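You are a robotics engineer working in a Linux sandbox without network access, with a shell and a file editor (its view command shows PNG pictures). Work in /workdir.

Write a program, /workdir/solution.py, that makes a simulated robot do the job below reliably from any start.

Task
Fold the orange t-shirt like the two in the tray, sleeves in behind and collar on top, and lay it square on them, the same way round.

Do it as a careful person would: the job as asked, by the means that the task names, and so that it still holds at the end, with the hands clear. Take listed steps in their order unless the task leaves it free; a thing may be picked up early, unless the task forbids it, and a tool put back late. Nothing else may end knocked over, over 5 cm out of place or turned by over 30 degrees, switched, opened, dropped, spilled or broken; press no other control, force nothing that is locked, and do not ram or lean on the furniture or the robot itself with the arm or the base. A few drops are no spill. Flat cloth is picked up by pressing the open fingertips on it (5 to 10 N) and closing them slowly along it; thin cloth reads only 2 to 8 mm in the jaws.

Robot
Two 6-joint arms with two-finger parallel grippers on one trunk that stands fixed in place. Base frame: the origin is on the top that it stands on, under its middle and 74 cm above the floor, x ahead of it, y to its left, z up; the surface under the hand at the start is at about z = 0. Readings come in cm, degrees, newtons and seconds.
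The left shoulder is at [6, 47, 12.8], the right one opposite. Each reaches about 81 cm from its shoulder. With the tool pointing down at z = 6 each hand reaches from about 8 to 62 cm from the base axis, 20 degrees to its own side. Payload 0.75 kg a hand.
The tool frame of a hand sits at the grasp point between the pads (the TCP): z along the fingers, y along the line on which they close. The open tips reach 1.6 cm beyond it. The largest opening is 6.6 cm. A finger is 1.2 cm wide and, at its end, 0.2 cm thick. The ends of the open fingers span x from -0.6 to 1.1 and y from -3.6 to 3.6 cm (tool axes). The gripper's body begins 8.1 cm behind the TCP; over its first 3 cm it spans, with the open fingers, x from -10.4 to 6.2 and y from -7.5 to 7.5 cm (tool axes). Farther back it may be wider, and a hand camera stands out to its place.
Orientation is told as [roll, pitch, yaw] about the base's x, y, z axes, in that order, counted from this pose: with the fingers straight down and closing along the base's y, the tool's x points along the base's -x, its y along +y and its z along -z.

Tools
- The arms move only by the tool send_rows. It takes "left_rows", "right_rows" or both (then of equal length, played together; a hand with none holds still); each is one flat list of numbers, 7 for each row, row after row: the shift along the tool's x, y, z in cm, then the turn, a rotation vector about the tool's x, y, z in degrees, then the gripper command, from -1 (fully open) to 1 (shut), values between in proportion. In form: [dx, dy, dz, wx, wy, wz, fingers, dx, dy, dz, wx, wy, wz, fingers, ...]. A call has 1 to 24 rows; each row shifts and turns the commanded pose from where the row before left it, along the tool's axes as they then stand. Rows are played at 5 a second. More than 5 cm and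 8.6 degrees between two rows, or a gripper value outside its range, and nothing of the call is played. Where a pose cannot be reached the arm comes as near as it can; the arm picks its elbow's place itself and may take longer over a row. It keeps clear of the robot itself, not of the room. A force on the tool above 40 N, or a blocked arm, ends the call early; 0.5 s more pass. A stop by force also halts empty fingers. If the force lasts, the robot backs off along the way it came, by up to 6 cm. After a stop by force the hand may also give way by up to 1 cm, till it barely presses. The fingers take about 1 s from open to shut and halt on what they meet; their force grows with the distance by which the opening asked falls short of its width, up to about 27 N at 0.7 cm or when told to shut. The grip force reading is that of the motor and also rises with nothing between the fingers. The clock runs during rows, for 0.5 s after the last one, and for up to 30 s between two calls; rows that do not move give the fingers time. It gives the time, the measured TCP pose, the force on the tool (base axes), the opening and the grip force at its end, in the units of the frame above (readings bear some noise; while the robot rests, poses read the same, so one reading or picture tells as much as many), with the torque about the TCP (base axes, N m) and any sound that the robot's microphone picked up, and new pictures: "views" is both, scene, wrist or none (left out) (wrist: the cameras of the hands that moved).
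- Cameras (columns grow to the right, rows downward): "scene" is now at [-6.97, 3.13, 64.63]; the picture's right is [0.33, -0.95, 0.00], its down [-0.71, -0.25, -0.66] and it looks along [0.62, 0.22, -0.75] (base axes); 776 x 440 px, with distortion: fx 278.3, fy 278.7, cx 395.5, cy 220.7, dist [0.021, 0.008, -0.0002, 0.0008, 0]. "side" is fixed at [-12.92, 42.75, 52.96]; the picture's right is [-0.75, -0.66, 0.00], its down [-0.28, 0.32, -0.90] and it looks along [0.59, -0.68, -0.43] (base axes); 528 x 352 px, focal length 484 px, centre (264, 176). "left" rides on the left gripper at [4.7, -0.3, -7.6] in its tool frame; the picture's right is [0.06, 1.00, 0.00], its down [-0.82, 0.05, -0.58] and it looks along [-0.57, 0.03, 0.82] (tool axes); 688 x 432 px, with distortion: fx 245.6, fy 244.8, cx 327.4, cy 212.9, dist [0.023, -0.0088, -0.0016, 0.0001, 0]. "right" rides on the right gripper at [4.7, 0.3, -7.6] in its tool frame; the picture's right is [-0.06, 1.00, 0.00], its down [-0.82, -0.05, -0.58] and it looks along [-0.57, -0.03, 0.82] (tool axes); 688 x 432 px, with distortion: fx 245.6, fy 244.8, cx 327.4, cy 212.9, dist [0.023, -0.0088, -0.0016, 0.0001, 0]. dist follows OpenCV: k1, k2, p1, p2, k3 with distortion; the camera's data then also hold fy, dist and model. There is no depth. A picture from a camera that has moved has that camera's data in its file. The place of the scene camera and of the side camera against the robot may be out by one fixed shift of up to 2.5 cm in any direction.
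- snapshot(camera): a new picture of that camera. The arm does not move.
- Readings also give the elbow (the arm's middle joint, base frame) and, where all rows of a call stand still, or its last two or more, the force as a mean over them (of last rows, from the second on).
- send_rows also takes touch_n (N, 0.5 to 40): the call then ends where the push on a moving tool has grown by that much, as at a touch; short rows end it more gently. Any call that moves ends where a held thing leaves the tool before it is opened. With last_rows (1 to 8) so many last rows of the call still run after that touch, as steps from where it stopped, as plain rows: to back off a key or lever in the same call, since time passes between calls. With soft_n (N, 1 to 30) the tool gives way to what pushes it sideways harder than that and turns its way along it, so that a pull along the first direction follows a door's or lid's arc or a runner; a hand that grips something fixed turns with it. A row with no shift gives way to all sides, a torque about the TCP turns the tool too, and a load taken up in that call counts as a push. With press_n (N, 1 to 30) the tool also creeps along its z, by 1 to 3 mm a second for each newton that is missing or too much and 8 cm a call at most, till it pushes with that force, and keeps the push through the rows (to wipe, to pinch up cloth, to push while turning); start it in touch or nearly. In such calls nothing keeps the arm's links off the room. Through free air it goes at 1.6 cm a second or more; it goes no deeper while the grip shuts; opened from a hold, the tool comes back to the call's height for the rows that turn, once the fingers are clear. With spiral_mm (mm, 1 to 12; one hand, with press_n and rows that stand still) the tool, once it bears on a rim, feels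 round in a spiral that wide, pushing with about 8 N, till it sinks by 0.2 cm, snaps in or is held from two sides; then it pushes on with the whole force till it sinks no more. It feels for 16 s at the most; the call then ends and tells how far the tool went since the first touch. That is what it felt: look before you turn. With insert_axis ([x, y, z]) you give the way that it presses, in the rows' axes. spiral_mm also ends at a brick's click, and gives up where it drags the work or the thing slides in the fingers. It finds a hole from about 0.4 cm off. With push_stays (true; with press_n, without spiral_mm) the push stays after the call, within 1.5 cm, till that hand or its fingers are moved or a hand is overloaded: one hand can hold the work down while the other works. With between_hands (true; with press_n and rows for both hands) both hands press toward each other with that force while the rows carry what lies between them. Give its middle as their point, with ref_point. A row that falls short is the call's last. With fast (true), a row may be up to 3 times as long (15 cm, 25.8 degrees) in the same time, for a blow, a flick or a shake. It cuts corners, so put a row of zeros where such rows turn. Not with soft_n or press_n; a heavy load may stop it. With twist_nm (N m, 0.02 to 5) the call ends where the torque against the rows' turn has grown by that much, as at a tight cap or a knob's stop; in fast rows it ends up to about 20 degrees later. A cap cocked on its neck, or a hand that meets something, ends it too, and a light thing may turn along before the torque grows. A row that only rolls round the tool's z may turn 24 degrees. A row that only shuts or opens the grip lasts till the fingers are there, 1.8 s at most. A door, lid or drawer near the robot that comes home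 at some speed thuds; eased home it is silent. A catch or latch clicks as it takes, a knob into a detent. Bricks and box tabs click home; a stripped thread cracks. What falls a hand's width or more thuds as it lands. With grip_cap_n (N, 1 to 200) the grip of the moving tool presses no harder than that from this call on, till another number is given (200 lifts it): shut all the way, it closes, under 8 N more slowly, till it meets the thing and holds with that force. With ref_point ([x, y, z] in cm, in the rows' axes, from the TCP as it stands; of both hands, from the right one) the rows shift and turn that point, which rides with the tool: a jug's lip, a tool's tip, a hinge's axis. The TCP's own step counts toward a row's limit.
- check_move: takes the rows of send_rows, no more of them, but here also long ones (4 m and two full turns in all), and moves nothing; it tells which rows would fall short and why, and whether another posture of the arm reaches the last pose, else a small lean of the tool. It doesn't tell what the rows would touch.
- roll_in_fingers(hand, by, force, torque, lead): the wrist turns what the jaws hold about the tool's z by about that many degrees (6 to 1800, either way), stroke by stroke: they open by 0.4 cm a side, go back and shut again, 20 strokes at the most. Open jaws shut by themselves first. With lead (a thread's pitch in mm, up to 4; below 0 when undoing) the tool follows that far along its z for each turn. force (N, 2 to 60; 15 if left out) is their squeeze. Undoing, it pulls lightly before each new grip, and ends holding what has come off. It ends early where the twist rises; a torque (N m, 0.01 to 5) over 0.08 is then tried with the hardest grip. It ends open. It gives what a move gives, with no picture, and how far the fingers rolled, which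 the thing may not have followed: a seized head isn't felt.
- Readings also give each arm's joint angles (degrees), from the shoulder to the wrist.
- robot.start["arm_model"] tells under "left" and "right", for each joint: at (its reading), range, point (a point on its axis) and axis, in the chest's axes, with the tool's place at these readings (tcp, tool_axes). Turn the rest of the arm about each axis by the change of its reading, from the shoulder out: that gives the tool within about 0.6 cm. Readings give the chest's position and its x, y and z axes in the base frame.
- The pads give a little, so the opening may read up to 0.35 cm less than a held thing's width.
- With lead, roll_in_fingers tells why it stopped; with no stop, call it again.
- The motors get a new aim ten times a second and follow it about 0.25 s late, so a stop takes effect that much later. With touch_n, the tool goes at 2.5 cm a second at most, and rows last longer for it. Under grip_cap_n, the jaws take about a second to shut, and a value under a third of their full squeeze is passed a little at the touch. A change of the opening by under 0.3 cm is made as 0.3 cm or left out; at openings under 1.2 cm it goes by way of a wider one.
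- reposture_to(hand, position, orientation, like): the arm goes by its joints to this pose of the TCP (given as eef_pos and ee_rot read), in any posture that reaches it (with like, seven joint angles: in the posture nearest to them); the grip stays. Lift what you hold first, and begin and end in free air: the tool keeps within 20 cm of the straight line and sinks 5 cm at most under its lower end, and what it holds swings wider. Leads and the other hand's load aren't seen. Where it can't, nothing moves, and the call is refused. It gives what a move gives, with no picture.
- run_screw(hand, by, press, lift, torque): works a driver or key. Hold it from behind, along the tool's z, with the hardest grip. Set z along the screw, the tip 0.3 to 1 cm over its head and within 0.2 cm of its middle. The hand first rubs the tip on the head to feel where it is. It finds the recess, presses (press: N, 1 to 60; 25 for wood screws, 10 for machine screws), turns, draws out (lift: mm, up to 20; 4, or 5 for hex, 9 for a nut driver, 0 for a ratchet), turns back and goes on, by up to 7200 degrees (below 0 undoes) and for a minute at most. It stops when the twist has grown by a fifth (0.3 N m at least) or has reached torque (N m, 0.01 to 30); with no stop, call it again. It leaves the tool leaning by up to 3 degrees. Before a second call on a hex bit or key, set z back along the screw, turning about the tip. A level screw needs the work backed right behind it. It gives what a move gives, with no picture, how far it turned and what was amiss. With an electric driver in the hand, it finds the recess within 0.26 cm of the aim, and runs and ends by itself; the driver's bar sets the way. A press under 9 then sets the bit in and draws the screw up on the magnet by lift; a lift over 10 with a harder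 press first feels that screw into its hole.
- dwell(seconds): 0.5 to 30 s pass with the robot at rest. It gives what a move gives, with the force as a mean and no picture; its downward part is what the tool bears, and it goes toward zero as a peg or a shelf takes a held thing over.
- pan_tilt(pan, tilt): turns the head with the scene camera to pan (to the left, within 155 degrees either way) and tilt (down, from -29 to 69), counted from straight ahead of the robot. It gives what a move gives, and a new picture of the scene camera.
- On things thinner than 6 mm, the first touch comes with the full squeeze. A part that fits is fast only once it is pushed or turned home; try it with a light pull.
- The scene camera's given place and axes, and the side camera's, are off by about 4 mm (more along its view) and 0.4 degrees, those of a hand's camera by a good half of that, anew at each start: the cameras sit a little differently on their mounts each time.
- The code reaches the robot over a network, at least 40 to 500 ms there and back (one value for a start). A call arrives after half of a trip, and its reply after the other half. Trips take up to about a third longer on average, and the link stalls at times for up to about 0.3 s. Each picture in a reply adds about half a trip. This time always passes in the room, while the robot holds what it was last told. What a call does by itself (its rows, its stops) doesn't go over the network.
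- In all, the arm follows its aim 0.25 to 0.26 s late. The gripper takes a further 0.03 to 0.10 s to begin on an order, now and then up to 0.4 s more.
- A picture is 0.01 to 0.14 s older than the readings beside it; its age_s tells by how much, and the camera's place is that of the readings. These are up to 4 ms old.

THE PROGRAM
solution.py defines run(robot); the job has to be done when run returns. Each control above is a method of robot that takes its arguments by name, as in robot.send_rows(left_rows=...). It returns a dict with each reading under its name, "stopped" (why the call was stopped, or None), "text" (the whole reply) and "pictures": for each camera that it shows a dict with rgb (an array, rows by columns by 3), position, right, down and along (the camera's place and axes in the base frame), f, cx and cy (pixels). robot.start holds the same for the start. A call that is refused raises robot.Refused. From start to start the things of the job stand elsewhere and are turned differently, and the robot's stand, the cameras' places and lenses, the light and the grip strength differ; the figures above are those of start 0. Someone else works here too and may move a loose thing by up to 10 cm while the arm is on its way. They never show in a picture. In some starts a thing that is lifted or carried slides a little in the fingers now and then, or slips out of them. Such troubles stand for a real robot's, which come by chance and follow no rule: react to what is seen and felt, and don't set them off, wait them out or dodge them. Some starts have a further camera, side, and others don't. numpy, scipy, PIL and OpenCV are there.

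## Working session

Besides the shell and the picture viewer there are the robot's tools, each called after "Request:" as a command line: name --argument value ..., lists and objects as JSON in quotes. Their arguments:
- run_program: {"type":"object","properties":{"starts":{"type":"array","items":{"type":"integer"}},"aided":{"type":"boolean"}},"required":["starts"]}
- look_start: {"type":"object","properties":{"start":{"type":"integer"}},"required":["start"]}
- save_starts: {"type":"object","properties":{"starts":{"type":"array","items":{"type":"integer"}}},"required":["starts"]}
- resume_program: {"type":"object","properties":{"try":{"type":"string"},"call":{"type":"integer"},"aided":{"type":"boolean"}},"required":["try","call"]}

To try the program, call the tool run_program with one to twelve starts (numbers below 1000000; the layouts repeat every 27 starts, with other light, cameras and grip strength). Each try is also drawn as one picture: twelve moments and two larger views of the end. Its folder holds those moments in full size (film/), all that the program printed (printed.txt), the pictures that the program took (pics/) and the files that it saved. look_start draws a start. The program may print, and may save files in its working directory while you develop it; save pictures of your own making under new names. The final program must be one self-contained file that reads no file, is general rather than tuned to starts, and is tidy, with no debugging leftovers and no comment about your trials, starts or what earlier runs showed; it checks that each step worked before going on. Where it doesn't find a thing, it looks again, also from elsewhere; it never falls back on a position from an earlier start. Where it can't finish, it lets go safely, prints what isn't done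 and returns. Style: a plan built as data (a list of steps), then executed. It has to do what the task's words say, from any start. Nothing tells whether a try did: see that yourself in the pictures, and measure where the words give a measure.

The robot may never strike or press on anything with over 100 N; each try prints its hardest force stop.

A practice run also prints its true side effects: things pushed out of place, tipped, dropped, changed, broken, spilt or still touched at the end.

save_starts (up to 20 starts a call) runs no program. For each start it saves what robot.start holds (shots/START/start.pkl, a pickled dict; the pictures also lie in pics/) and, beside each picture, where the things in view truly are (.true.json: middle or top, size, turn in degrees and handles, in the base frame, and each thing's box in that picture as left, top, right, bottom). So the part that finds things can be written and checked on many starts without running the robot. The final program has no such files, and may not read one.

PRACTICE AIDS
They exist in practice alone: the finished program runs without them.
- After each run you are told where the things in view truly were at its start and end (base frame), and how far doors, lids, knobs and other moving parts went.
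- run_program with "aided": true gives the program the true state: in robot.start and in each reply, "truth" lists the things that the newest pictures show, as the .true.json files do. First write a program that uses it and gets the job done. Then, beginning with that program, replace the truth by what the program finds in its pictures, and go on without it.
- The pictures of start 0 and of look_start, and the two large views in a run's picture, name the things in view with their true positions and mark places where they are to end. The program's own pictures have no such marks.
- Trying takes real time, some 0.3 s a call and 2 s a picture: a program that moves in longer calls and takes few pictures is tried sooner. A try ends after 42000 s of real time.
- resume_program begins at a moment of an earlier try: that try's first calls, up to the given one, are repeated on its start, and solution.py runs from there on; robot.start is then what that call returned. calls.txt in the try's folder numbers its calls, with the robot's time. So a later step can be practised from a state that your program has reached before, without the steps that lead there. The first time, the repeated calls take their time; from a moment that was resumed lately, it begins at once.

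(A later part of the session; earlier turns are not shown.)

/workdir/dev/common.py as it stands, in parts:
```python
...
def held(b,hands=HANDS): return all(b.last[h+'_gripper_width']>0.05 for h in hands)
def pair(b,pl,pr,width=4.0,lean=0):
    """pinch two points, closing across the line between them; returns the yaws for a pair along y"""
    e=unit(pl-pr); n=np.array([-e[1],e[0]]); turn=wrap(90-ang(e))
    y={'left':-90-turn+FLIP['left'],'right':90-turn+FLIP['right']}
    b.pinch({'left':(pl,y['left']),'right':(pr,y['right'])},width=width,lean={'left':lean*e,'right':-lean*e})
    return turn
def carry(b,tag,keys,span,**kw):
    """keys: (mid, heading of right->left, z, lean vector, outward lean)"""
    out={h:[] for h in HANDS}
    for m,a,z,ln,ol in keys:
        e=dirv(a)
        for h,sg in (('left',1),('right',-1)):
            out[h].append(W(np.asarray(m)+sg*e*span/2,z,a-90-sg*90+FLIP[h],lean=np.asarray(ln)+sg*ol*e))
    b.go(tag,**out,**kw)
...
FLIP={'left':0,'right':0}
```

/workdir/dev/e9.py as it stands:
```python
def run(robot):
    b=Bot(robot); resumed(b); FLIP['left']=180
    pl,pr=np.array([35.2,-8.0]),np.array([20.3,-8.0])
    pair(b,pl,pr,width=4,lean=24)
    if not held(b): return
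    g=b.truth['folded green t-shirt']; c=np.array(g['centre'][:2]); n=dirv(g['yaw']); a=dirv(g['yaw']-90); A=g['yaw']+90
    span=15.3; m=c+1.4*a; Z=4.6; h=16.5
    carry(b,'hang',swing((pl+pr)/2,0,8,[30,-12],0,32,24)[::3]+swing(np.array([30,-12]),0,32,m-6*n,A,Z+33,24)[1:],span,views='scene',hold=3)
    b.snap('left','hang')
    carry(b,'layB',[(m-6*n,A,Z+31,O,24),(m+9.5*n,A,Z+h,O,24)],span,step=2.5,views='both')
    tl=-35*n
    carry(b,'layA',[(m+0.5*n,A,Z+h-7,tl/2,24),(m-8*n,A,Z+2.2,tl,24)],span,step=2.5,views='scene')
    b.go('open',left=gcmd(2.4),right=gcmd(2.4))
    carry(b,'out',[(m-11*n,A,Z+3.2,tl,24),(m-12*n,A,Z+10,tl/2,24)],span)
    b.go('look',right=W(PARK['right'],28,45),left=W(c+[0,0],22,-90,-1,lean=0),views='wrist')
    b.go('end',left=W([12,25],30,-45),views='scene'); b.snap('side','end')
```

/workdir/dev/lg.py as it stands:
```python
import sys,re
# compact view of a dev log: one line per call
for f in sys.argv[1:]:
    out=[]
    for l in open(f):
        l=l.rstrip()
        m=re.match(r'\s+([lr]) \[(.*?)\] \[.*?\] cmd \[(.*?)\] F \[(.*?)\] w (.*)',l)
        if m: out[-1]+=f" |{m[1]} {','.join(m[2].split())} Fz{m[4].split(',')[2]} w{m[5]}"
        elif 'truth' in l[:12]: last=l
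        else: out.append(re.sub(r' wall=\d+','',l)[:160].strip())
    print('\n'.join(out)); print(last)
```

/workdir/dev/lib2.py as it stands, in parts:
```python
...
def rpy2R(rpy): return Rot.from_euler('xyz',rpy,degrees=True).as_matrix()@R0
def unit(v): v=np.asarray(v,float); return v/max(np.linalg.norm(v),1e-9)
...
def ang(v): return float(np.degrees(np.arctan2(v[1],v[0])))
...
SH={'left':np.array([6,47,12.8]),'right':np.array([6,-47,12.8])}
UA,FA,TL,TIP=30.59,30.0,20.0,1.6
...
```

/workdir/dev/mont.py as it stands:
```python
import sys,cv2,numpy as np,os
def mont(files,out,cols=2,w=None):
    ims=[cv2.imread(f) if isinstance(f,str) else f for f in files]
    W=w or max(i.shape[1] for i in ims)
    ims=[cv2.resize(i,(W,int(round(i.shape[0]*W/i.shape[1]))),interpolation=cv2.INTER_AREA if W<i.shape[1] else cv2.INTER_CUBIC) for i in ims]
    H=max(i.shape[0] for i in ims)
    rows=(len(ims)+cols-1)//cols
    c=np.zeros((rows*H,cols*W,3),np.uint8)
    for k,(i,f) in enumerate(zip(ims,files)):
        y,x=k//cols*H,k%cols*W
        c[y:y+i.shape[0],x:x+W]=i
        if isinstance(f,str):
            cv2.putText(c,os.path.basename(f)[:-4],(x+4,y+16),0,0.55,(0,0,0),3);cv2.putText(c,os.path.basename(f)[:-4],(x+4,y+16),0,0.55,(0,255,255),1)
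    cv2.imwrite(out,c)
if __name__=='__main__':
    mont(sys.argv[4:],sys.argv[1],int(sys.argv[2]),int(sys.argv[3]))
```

Request:
resume_program --try "runs/015_start19" --call 37 --aided true

```text
start 19: the program ran to its end; ended at 109 s after 6 calls; force stops 0; side effects: wash tray was pushed out of place; wash tee is still touched; picture: runs/018_start19/film.png
truly, at the start (base frame, cm): orange t-shirt middle [32.4, -3.8, 3.4], its own corners (two of the hem, then the upper outer ends) [[33.3, 1.2, 0.1], [34.5, -5.4, 0.1], [37.0, -12.0, 0.1], [27.3, 2.3, 0.1]], the middle of its top edge [34.2, -6.6, 6.2], 18% lying open; folded green t-shirt middle [37.4, 36.4, 3.5], turned 89.0 degrees; folded blue t-shirt middle [36.3, 36.7, 1.4], turned 86.0 degrees; ironing tray middle [38.0, 35.9, 0.7], turned 88.0 degrees
truly, at the end (base frame, cm): orange t-shirt middle [27.9, -17.2, 6.6], its own corners (two of the hem, then the upper outer ends) [[35.9, -5.0, 9.6], [33.6, -29.2, 15.4], [30.5, -33.1, 10.1], [30.6, -5.4, 5.1]], the middle of its top edge [32.3, -15.2, 13.7], 27% lying open; folded green t-shirt middle [33.0, 24.3, 3.5], turned 7.0 degrees; ironing tray middle [32.6, 23.6, 0.7], turned 6.0 degrees; folded blue t-shirt middle [32.5, 25.3, 1.4], turned 4.0 degrees
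```

```bash
cd /workdir; d=$(ls -d runs/*_start19 | tail -1); echo $d; python dev/lg.py $d/log.txt; python dev/mont.py tmp/m.png 3 520 $d/v*left.png $d/v*right.png $d/v*side.png
```

```text
runs/018_start19
1 [above] t=102.9 |l 36.,-7.9,3.3 Fz 0.0 w6.45 |r 38.2,-26.5,3.9 Fz 2.6 w6.42
2 [press] t=103.8 |l 36.4,-8.6,1.8 Fz 17.7 w6.42 |r 38.1,-26.3,0.6 Fz 12.3 w6.45
3 [press] t=104.6 |l 36.5,-8.6,1.8 Fz 19.4 w6.4 |r 38.5,-26.,0.5 Fz 24.3 w6.5
4 [shut] t=107.1 |l 36.4,-8.5,0.9 Fz 9.3 w0.47 |r 38.4,-25.7,0.5 Fz 21.1 w0.49
5 [lift] t=108.6 |l 31.,-8.1,11.5 Fz -3.5 w0.44 |r 30.9,-26.8,13.5 Fz -5.9 w0.47
6 [s] t=None
      truth [[35.9, -5.0, 9.6], [33.6, -29.2, 15.4], [30.6, -33.1, 10.1], [30.6, -5.4, 5.1]] neck [32.3, -15.2, 13.7] open 0.27 top 16.3
```

View /workdir/tmp/m.png

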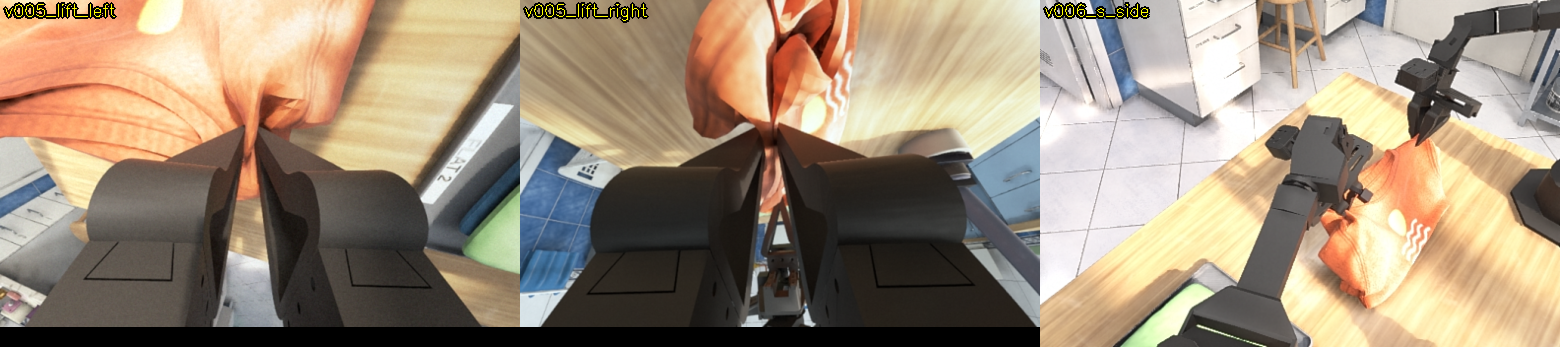

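```bash
cd /workdir; cat > tmp/ik.py <<'E'
import pickle,glob,numpy as np,sys
sys.path.insert(0,'dev')
from lib2 import *
st=pickle.load(open('shots/0/start.pkl','rb'))
for j in st['arm_model']['left']['joints']: print(j)
print({k:v for k,v in st['arm_model']['left'].items() if k!='joints'}); print([j['range'] for j in st['arm_model']['right']['joints']])
def ik(h,tcp,R):
    z=R[:,2]; w=tcp-TL*z-SH[h]; d=np.linalg.norm(w); r=np.hypot(*w[:2])
    a=np.arctan2(w[2],r)+np.arccos(np.clip((UA**2+d*d-FA**2)/(2*UA*d),-1,1))
    rad=np.array([w[0]/r,w[1]/r,0]); e=UA*(np.cos(a)*rad+np.sin(a)*UP); f=(w-e)/FA
    side=np.cross(UP,rad); ax=unit(np.cross(f,z))
    j4=np.degrees(np.arctan2(np.cross(side,ax)@f,side@ax)); j5=np.degrees(np.arccos(f@z))
    j6=np.degrees(np.arctan2(np.cross(ax,R[:,1])@z,ax@R[:,1]))
    return np.round([ang(rad),np.degrees(a),np.degrees(np.arccos(f@e/UA)),j4,j5,j6],1)
rec=pickle.load(open('runs/017_start19/rec.pkl','rb'))
for k,t,r in rec[::2]:
    for h in HANDS:
        if h+'_eef_pos' in r: print(t,h,r[h+'_joint angles'],ik(h,np.array(r[h+'_eef_pos']),rpy2R(r[h+'_ee_rot'])))
E
python tmp/ik.py
```

```text
Traceback (most recent call last):
  File "/workdir/tmp/ik.py", line 5, in <module>
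    for j in st['arm_model']['left']['joints']: print(j)
             ~~~~~~~~~~~~~~~~~~~~~~~^^^^^^^^^^
KeyError: 'joints'
```

```bash
cd /workdir; sed -i "s/^for j in st.*/print(st['arm_model']['left'])/; /^print({k:v/d" tmp/ik.py; python tmp/ik.py
```

```text
{'at': [51.75, 16.89, 0.01, 64.58, -0.01, 99.25, 51.65], 'range': [[-175.0, 175.0], [-104.0, 70.0], [0.0, 0.0], [2.0, 178.0], [-175.0, 175.0], [-105.0, 126.0], [-175.0, 175.0]], 'point': [[6.0, 47.0, -4.8], [6.0, 47.0, 0.0], [6.0, 47.0, 0.0], [14.92, 35.68, 26.98], [27.17, 20.15, 29.95], [33.29, 12.38, 31.43], [33.21, 12.48, 20.96]], 'axis': [[0.0, 0.0, -1.0], [0.7853, 0.6191, 0.0], [0.0, 0.0, 0.0], [0.7853, 0.6191, 0.0], [-0.6122, 0.7766, -0.1484], [0.7853, 0.6191, 0.0001], [0.0076, -0.0098, 0.9999]], 'slides': [False, False, False, False, False, False, False], 'tcp': [33.14, 12.58, 11.46], 'tool_axes': [[-1.0, 0.0009, 0.0068], [0.001, 1.0, 0.0098], [-0.0068, 0.0098, -0.9999]]}
above left [65.9, 50.8, 0.0, 45.6, -12.2, 70.2, 67.6] [-65.9  28.   34.4  12.3  70.2 -67.7]
above right [82.1, 15.8, 0.0, 107.5, -29.5, 55.9, 98.7] [ 82.1  62.9  96.3 -29.5  56.   98.7]
shut left [65.7, 52.2, 0.0, 47.9, -12.6, 65.1, 68.1] [-65.7  26.5  36.6  12.6  65.1 -68.2]
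shut right [82.1, 19.7, 0.0, 109.1, -32.4, 50.8, 102.4] [ 82.2  59.2  98.  -32.5  50.8 102.6]
hang left [22.8, -20.3, 0.0, 82.0, 22.1, 105.0, 127.6] [ -22.8   99.1   70.7  -22.1  105.  -127.6]
hang right [66.7, 24.8, 0.0, 45.7, 15.1, 48.3, -24.8] [ 66.7  54.2  34.7  15.2  48.1 -24.8]
layB left [10.3, -2.1, 0.0, 95.8, 23.8, 80.0, 104.1] [ -10.2   80.9   84.5  -23.8   80.1 -104.1]
layB right [56.1, 42.2, 0.0, 47.6, 25.1, 31.4, -42.1] [ 56.1  36.6  36.4  25.2  31.4 -42.1]
open left [49.5, -34.4, 0.0, 153.9, -29.9, 27.6, 172.3] [ -49.5  113.1  142.6   29.7   27.7 -172.2]
open right [77.9, 42.3, 0.0, 62.5, -32.8, 46.4, 4.4] [ 77.9  36.5  51.4 -32.8  46.3   4.4]
look left [38.1, -1.5, 0.0, 91.1, 1.4, 91.5, -49.6] [-38.   80.3  79.8  -1.5  91.6  49.5]
look right [29.5, -35.8, 0.0, 108.2, 1.6, 107.1, -15.0] [ 29.5 114.6  96.8   1.6 107.1 -15. ]
```

```bash
cd /workdir; python - <<'E'
s=open('dev/common.py').read()
s=s.replace("def pair(b,pl,pr,width=4.0,lean=0):","def pair(b,pl,pr,width=4.0,lean=0,press=9):")
s=s.replace("width=width,lean={'left':lean*e,","width=width,press=press,lean={'left':lean*e*(FLIP['left']==0),")
s=s.replace("+sg*ol*e))","+sg*ol*e*(FLIP[h]==0)))")
open('dev/common.py','w').write(s)
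s=open('dev/e9.py').read()
s=s.replace("width=4,lean=24","width=6.4,lean=24,press=18").replace("[35.2,-8.0]","[35.7,-8.0]").replace("h=16.5","h=15.5").replace("span=15.3","span=15.6").replace("m-8*n,A,Z+2.2","m-7*n,A,Z+2.2")
open('dev/e9.py','w').write(s)
E
cat dev/lib2.py dev/common.py dev/e9.py > solution.py
```

```text
(no output)
```

Request:
resume_program --try "runs/015_start19" --call 37 --aided true

```text
start 19: the program ran to its end; ended at 107 s after 6 calls; force stops 0; side effects: wash tray was pushed out of place; picture: runs/019_start19/film.png
truly, at the start (base frame, cm): orange t-shirt middle [32.4, -3.8, 3.4], its own corners (two of the hem, then the upper outer ends) [[33.3, 1.2, 0.1], [34.5, -5.4, 0.1], [37.0, -12.0, 0.1], [27.3, 2.3, 0.1]], the middle of its top edge [34.2, -6.6, 6.2], 18% lying open; folded green t-shirt middle [37.4, 36.4, 3.5], turned 89.0 degrees; folded blue t-shirt middle [36.3, 36.7, 1.4], turned 86.0 degrees; ironing tray middle [38.0, 35.9, 0.7], turned 88.0 degrees
truly, at the end (base frame, cm): orange t-shirt middle [29.4, -16.5, 1.1], its own corners (two of the hem, then the upper outer ends) [[39.2, -2.5, 0.2], [39.2, -30.7, 0.2], [33.1, -31.7, 1.4], [31.9, -2.1, 1.2]], the middle of its top edge [39.2, -16.1, 1.3], 46% lying open; folded green t-shirt middle [33.0, 24.3, 3.5], turned 7.0 degrees; ironing tray middle [32.6, 23.6, 0.7], turned 6.0 degrees; folded blue t-shirt middle [32.5, 25.3, 1.4], turned 4.0 degrees
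```

```bash
cd /workdir; d=$(ls -d runs/*_start19 | tail -1); echo $d; python dev/lg.py $d/log.txt; python dev/mont.py tmp/m.png 3 560 $d/v*hang_scene.png $d/v*hang_left.png $d/v*layB_scene.png $d/v*layB_left.png $d/v*look_left.png $d/v*end_scene.png
```

```text
runs/019_start19
1 [above] t=102.3  ['left hand out of reach, approached as far as the arm can: row 11 (row 11: the arm would meet the other arm; short by 2.9 cm and 4.0 degrees |l 34.6,-5.3,15.1 Fz -2.3 w6.45 |r 20.3,-9.4,14.6 Fz -3.5 w6.42
2 [press] t=103.2  ['left hand out of reach, approached as far as the arm can: row 1 (row 1: the arm would meet the other arm; short by 3.0 cm and 0.0 degrees)' |l 34.8,-5.6,14.6 Fz 2.9 w6.45 |r 20.3,-9.2,14.4 Fz 1.5 w6.42
3 [press] t=104.0  ['left hand out of reach, approached as far as the arm can: row 1 (row 1: the arm would meet the other arm; short by 3.1 cm and 0.0 degrees)' |l 34.8,-5.7,13.7 Fz 1.7 w6.45 |r 20.3,-8.9,13.8 Fz 3.6 w6.42
4 [press] t=104.8 stopped in row 1 (left hand): the arm was blocked (arm near the other arm); the commanded pose is now the measured one ['left hand out of reac |l 34.8,-5.7,13.7 Fz -1.1 w6.45 |r 20.4,-8.9,13.8 Fz 0.8 w6.42
5 [press] t=105.7  ['right hand out of reach, approached as far as the arm can: row 1 (row 1: the arm would meet the other arm; short by 4.2 cm and 0.0 degrees) |l 35.,-6.5,10.7 Fz 3.6 w6.45 |r 20.4,-8.9,13.8 Fz 0.8 w6.42
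6 [shut] t=107.3 |l 35.1,-6.4,10.4 Fz 1.8 w0.0 |r 20.4,-8.9,13.8 Fz 0.6 w0.0
      truth [[39.2, -2.5, 0.2], [39.2, -30.7, 0.2], [33.1, -31.7, 1.4], [31.9, -2.1, 1.2]] neck [39.2, -16.1, 1.3] open 0.46 top 4.6[ WARN:0@0.012] global loadsave.cpp:275 findDecoder imread_('runs/019_start19/v*hang_scene.png'): can't open/read file: check file path/integrity
[ WARN:0@0.013] global loadsave.cpp:275 findDecoder imread_('runs/019_start19/v*hang_left.png'): can't open/read file: check file path/integrity
[ WARN:0@0.013] global loadsave.cpp:275 findDecoder imread_('runs/019_start19/v*layB_scene.png'): can't open/read file: check file path/integrity
[ WARN:0@0.013] global loadsave.cpp:275 findDecoder imread_('runs/019_start19/v*layB_left.png'): can't open/read file: check file path/integrity
[ WARN:0@0.013] global loadsave.cpp:275 findDecoder imread_('runs/019_start19/v*look_left.png'): can't open/read file: check file path/integrity
[ WARN:0@0.013] global loadsave.cpp:275 findDecoder imread_('runs/019_start19/v*end_scene.png'): can't open/read file: check file path/integrity
Traceback (most recent call last):
  File "/workdir/dev/mont.py", line 16, in <module>
    mont(sys.argv[4:],sys.argv[1],int(sys.argv[2]),int(sys.argv[3]))
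    ~~~~^^^^^^^^^^^^^^^^^^^^^^^^^^^^^^^^^^^^^^^^^^^^^^^^^^^^^^^^^^^^
  File "/workdir/dev/mont.py", line 5, in mont
    ims=[cv2.resize(i,(W,int(round(i.shape[0]*W/i.shape[1]))),interpolation=cv2.INTER_AREA if W<i.shape[1] else cv2.INTER_CUBIC) for i in ims]
                                   ^^^^^^^
AttributeError: 'NoneType' object has no attribute 'shape'
```

View /workdir/tmp/m.png

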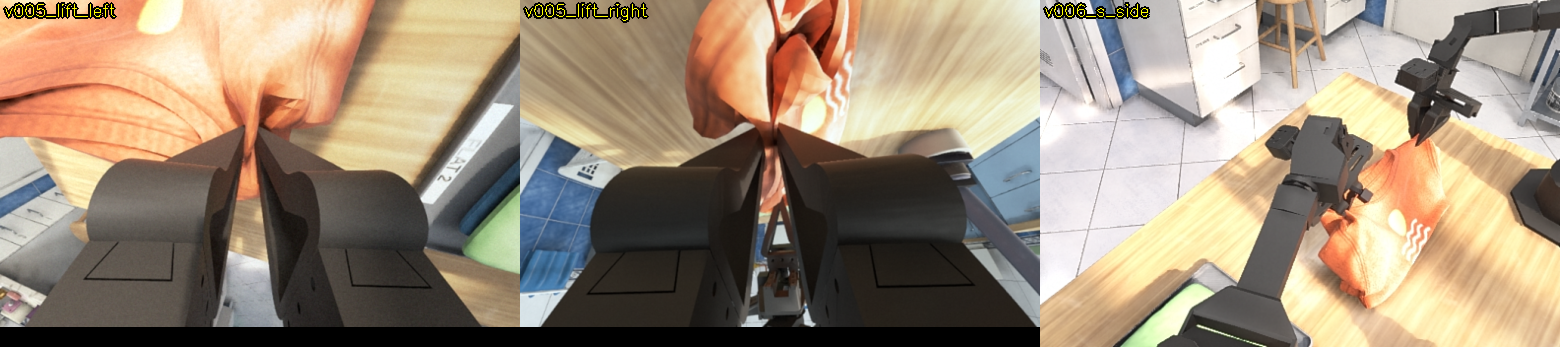

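```bash
cd /workdir; rm tmp/m.png; sed -i "s/lean\*e\*(FLIP\['left'\]==0)/lean*e/; s/+sg\*ol\*e\*(FLIP\[h\]==0)))/+sg*ol*e*(FLIP[h]==0 or m[1]<10)))/" dev/common.py; cat dev/lib2.py dev/common.py dev/e9.py > solution.py
```

```text
(no output)
```

Request:
resume_program --try "runs/015_start19" --call 37 --aided true

```text
start 19: the program ran to its end; ended at 134 s after 16 calls; force stops 0; side effects: wash tray was pushed out of place; picture: runs/020_start19/film.png
truly, at the start (base frame, cm): orange t-shirt middle [32.4, -3.8, 3.4], its own corners (two of the hem, then the upper outer ends) [[33.3, 1.2, 0.1], [34.5, -5.4, 0.1], [37.0, -12.0, 0.1], [27.3, 2.3, 0.1]], the middle of its top edge [34.2, -6.6, 6.2], 18% lying open; folded green t-shirt middle [37.4, 36.4, 3.5], turned 89.0 degrees; folded blue t-shirt middle [36.3, 36.7, 1.4], turned 86.0 degrees; ironing tray middle [38.0, 35.9, 0.7], turned 88.0 degrees
truly, at the end (base frame, cm): orange t-shirt middle [32.5, 21.9, 6.4], its own corners (two of the hem, then the upper outer ends) [[31.1, 32.0, 5.4], [28.3, 30.9, 4.7], [30.0, 21.2, 4.6], [37.3, 23.5, 6.2]], the middle of its top edge [35.3, 31.3, 5.9], 23% lying open; folded green t-shirt middle [32.0, 23.3, 3.5], turned -4.0 degrees; folded blue t-shirt middle [32.3, 24.4, 1.4], turned -5.0 degrees; ironing tray middle [32.6, 23.6, 0.7], turned 6.0 degrees
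```

```bash
cd /workdir; d=$(ls -d runs/*_start19 | tail -1); echo $d; python dev/lg.py $d/log.txt; python dev/mont.py tmp/m.png 3 560 $d/v*hang_scene.png $d/v*hang_left.png $d/v*layB_scene.png $d/v*layB_left.png $d/v*look_left.png $d/v*end_scene.png 2>&1 | tail -1
```

```text
runs/020_start19
1 [above] t=102.4 stopped in row 12 (left hand): the arm was blocked (arm near the other arm); the commanded pose is now the measured one |l 33.9,-3.,14.9 Fz 2.7 w6.45 |r 20.4,-12.1,15.5 Fz 1.2 w6.42
2 [press] t=103.9 |l 35.9,-7.6,1.6 Fz 0.2 w6.45 |r 20.3,-8.,0.7 Fz 9.0 w6.45
3 [press] t=105.3 |l 36.1,-8.,1.3 Fz 5.1 w6.45 |r 20.5,-7.6,0.7 Fz 23.6 w6.42
4 [press] t=106.1 |l 36.2,-8.2,1.3 Fz 11.0 w6.45 |r 20.5,-7.6,0.7 Fz 23.0 w6.42
5 [press] t=107.0  ['left hand out of reach, approached as far as the arm can: row 1 (row 1: the arm would meet the other arm; short by 0.3 cm and 0.0 degrees)' |l 36.3,-8.5,1.3 Fz 13.5 w6.45 |r 20.5,-7.6,0.7 Fz 23.3 w6.42
6 [shut] t=109.7 |l 36.4,-8.6,0.8 Fz 10.8 w0.47 |r 20.7,-7.5,0.6 Fz 19.3 w0.39
7 [hang] t=115.2 |l 32.1,16.8,32.7 Fz -4.4 w0.44 |r 25.,3.6,33.7 Fz -8.8 w0.36
8 [hang] t=117.5 |l 26.6,28.9,35.9 Fz 5.8 w0.44 |r 28.5,14.6,35.1 Fz -7.4 w0.36
9 [hang] t=None
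10 [layB] t=120.5 |l 40.8,31.5,18.7 Fz -2.6 w0.44 |r 43.3,16.,17.3 Fz -2.0 w0.36
11 [layA] t=123.1  ['left hand out of reach, approached as far as the arm can: row 8 (row 8: joint 6 at its end (1 is at the shoulder); short by 1.4 cm and 3.0 |l 27.5,30.1,7.6 Fz -0.1 w0.44 |r 29.4,14.3,5.4 Fz 2.0 w0.36
12 [open] t=124.9 |l 27.4,30.1,7.6 Fz 1.6 w2.44 |r 29.4,14.2,5.5 Fz 0.8 w2.34
13 [out] t=125.9  ['left hand out of reach, approached as far as the arm can: row 1 (row 1: joint 6 at its end (1 is at the shoulder); short by 3.2 cm and 5.0 d |l 27.4,30.1,7.5 Fz 0.8 w2.44 |r 26.2,13.9,5.4 Fz -1.3 w2.34
14 [look] t=131.0 |l 32.8,25.1,22.3 Fz -3.9 w6.4 |r 19.7,-38.6,27.9 Fz -5.6 w2.37
15 [end] t=133.1 |l 12.,25.,29.5 Fz -3.5 w6.4 |r 19.7,-38.8,27.9 Fz -3.4 w2.37
16 [end] t=None
      truth [[31.1, 32.0, 5.4], [28.3, 30.9, 4.7], [30.0, 21.2, 4.6], [37.3, 23.5, 6.2]] neck [35.3, 31.3, 5.9] open 0.23 top 8.8
```

View /workdir/tmp/m.png

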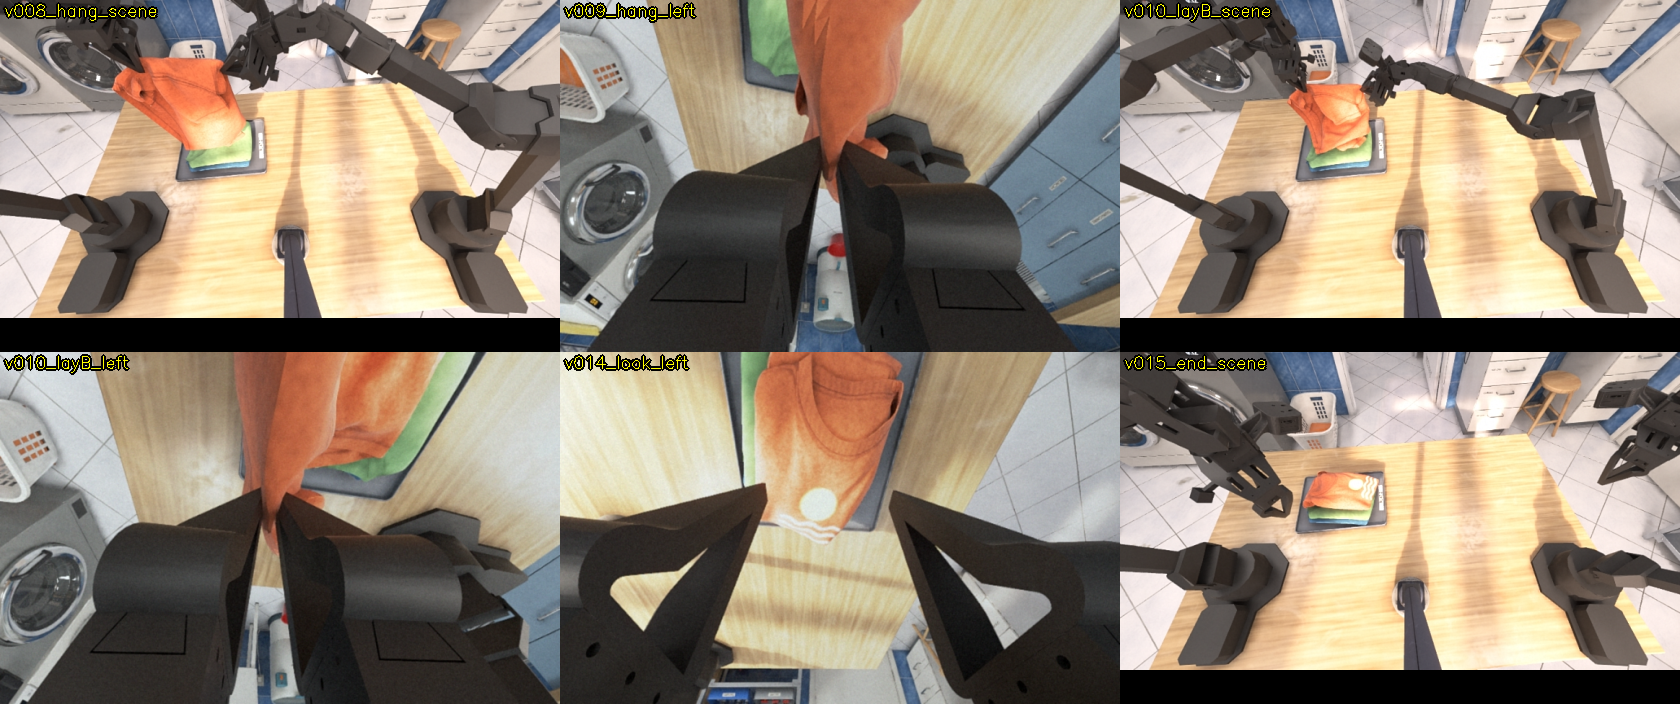

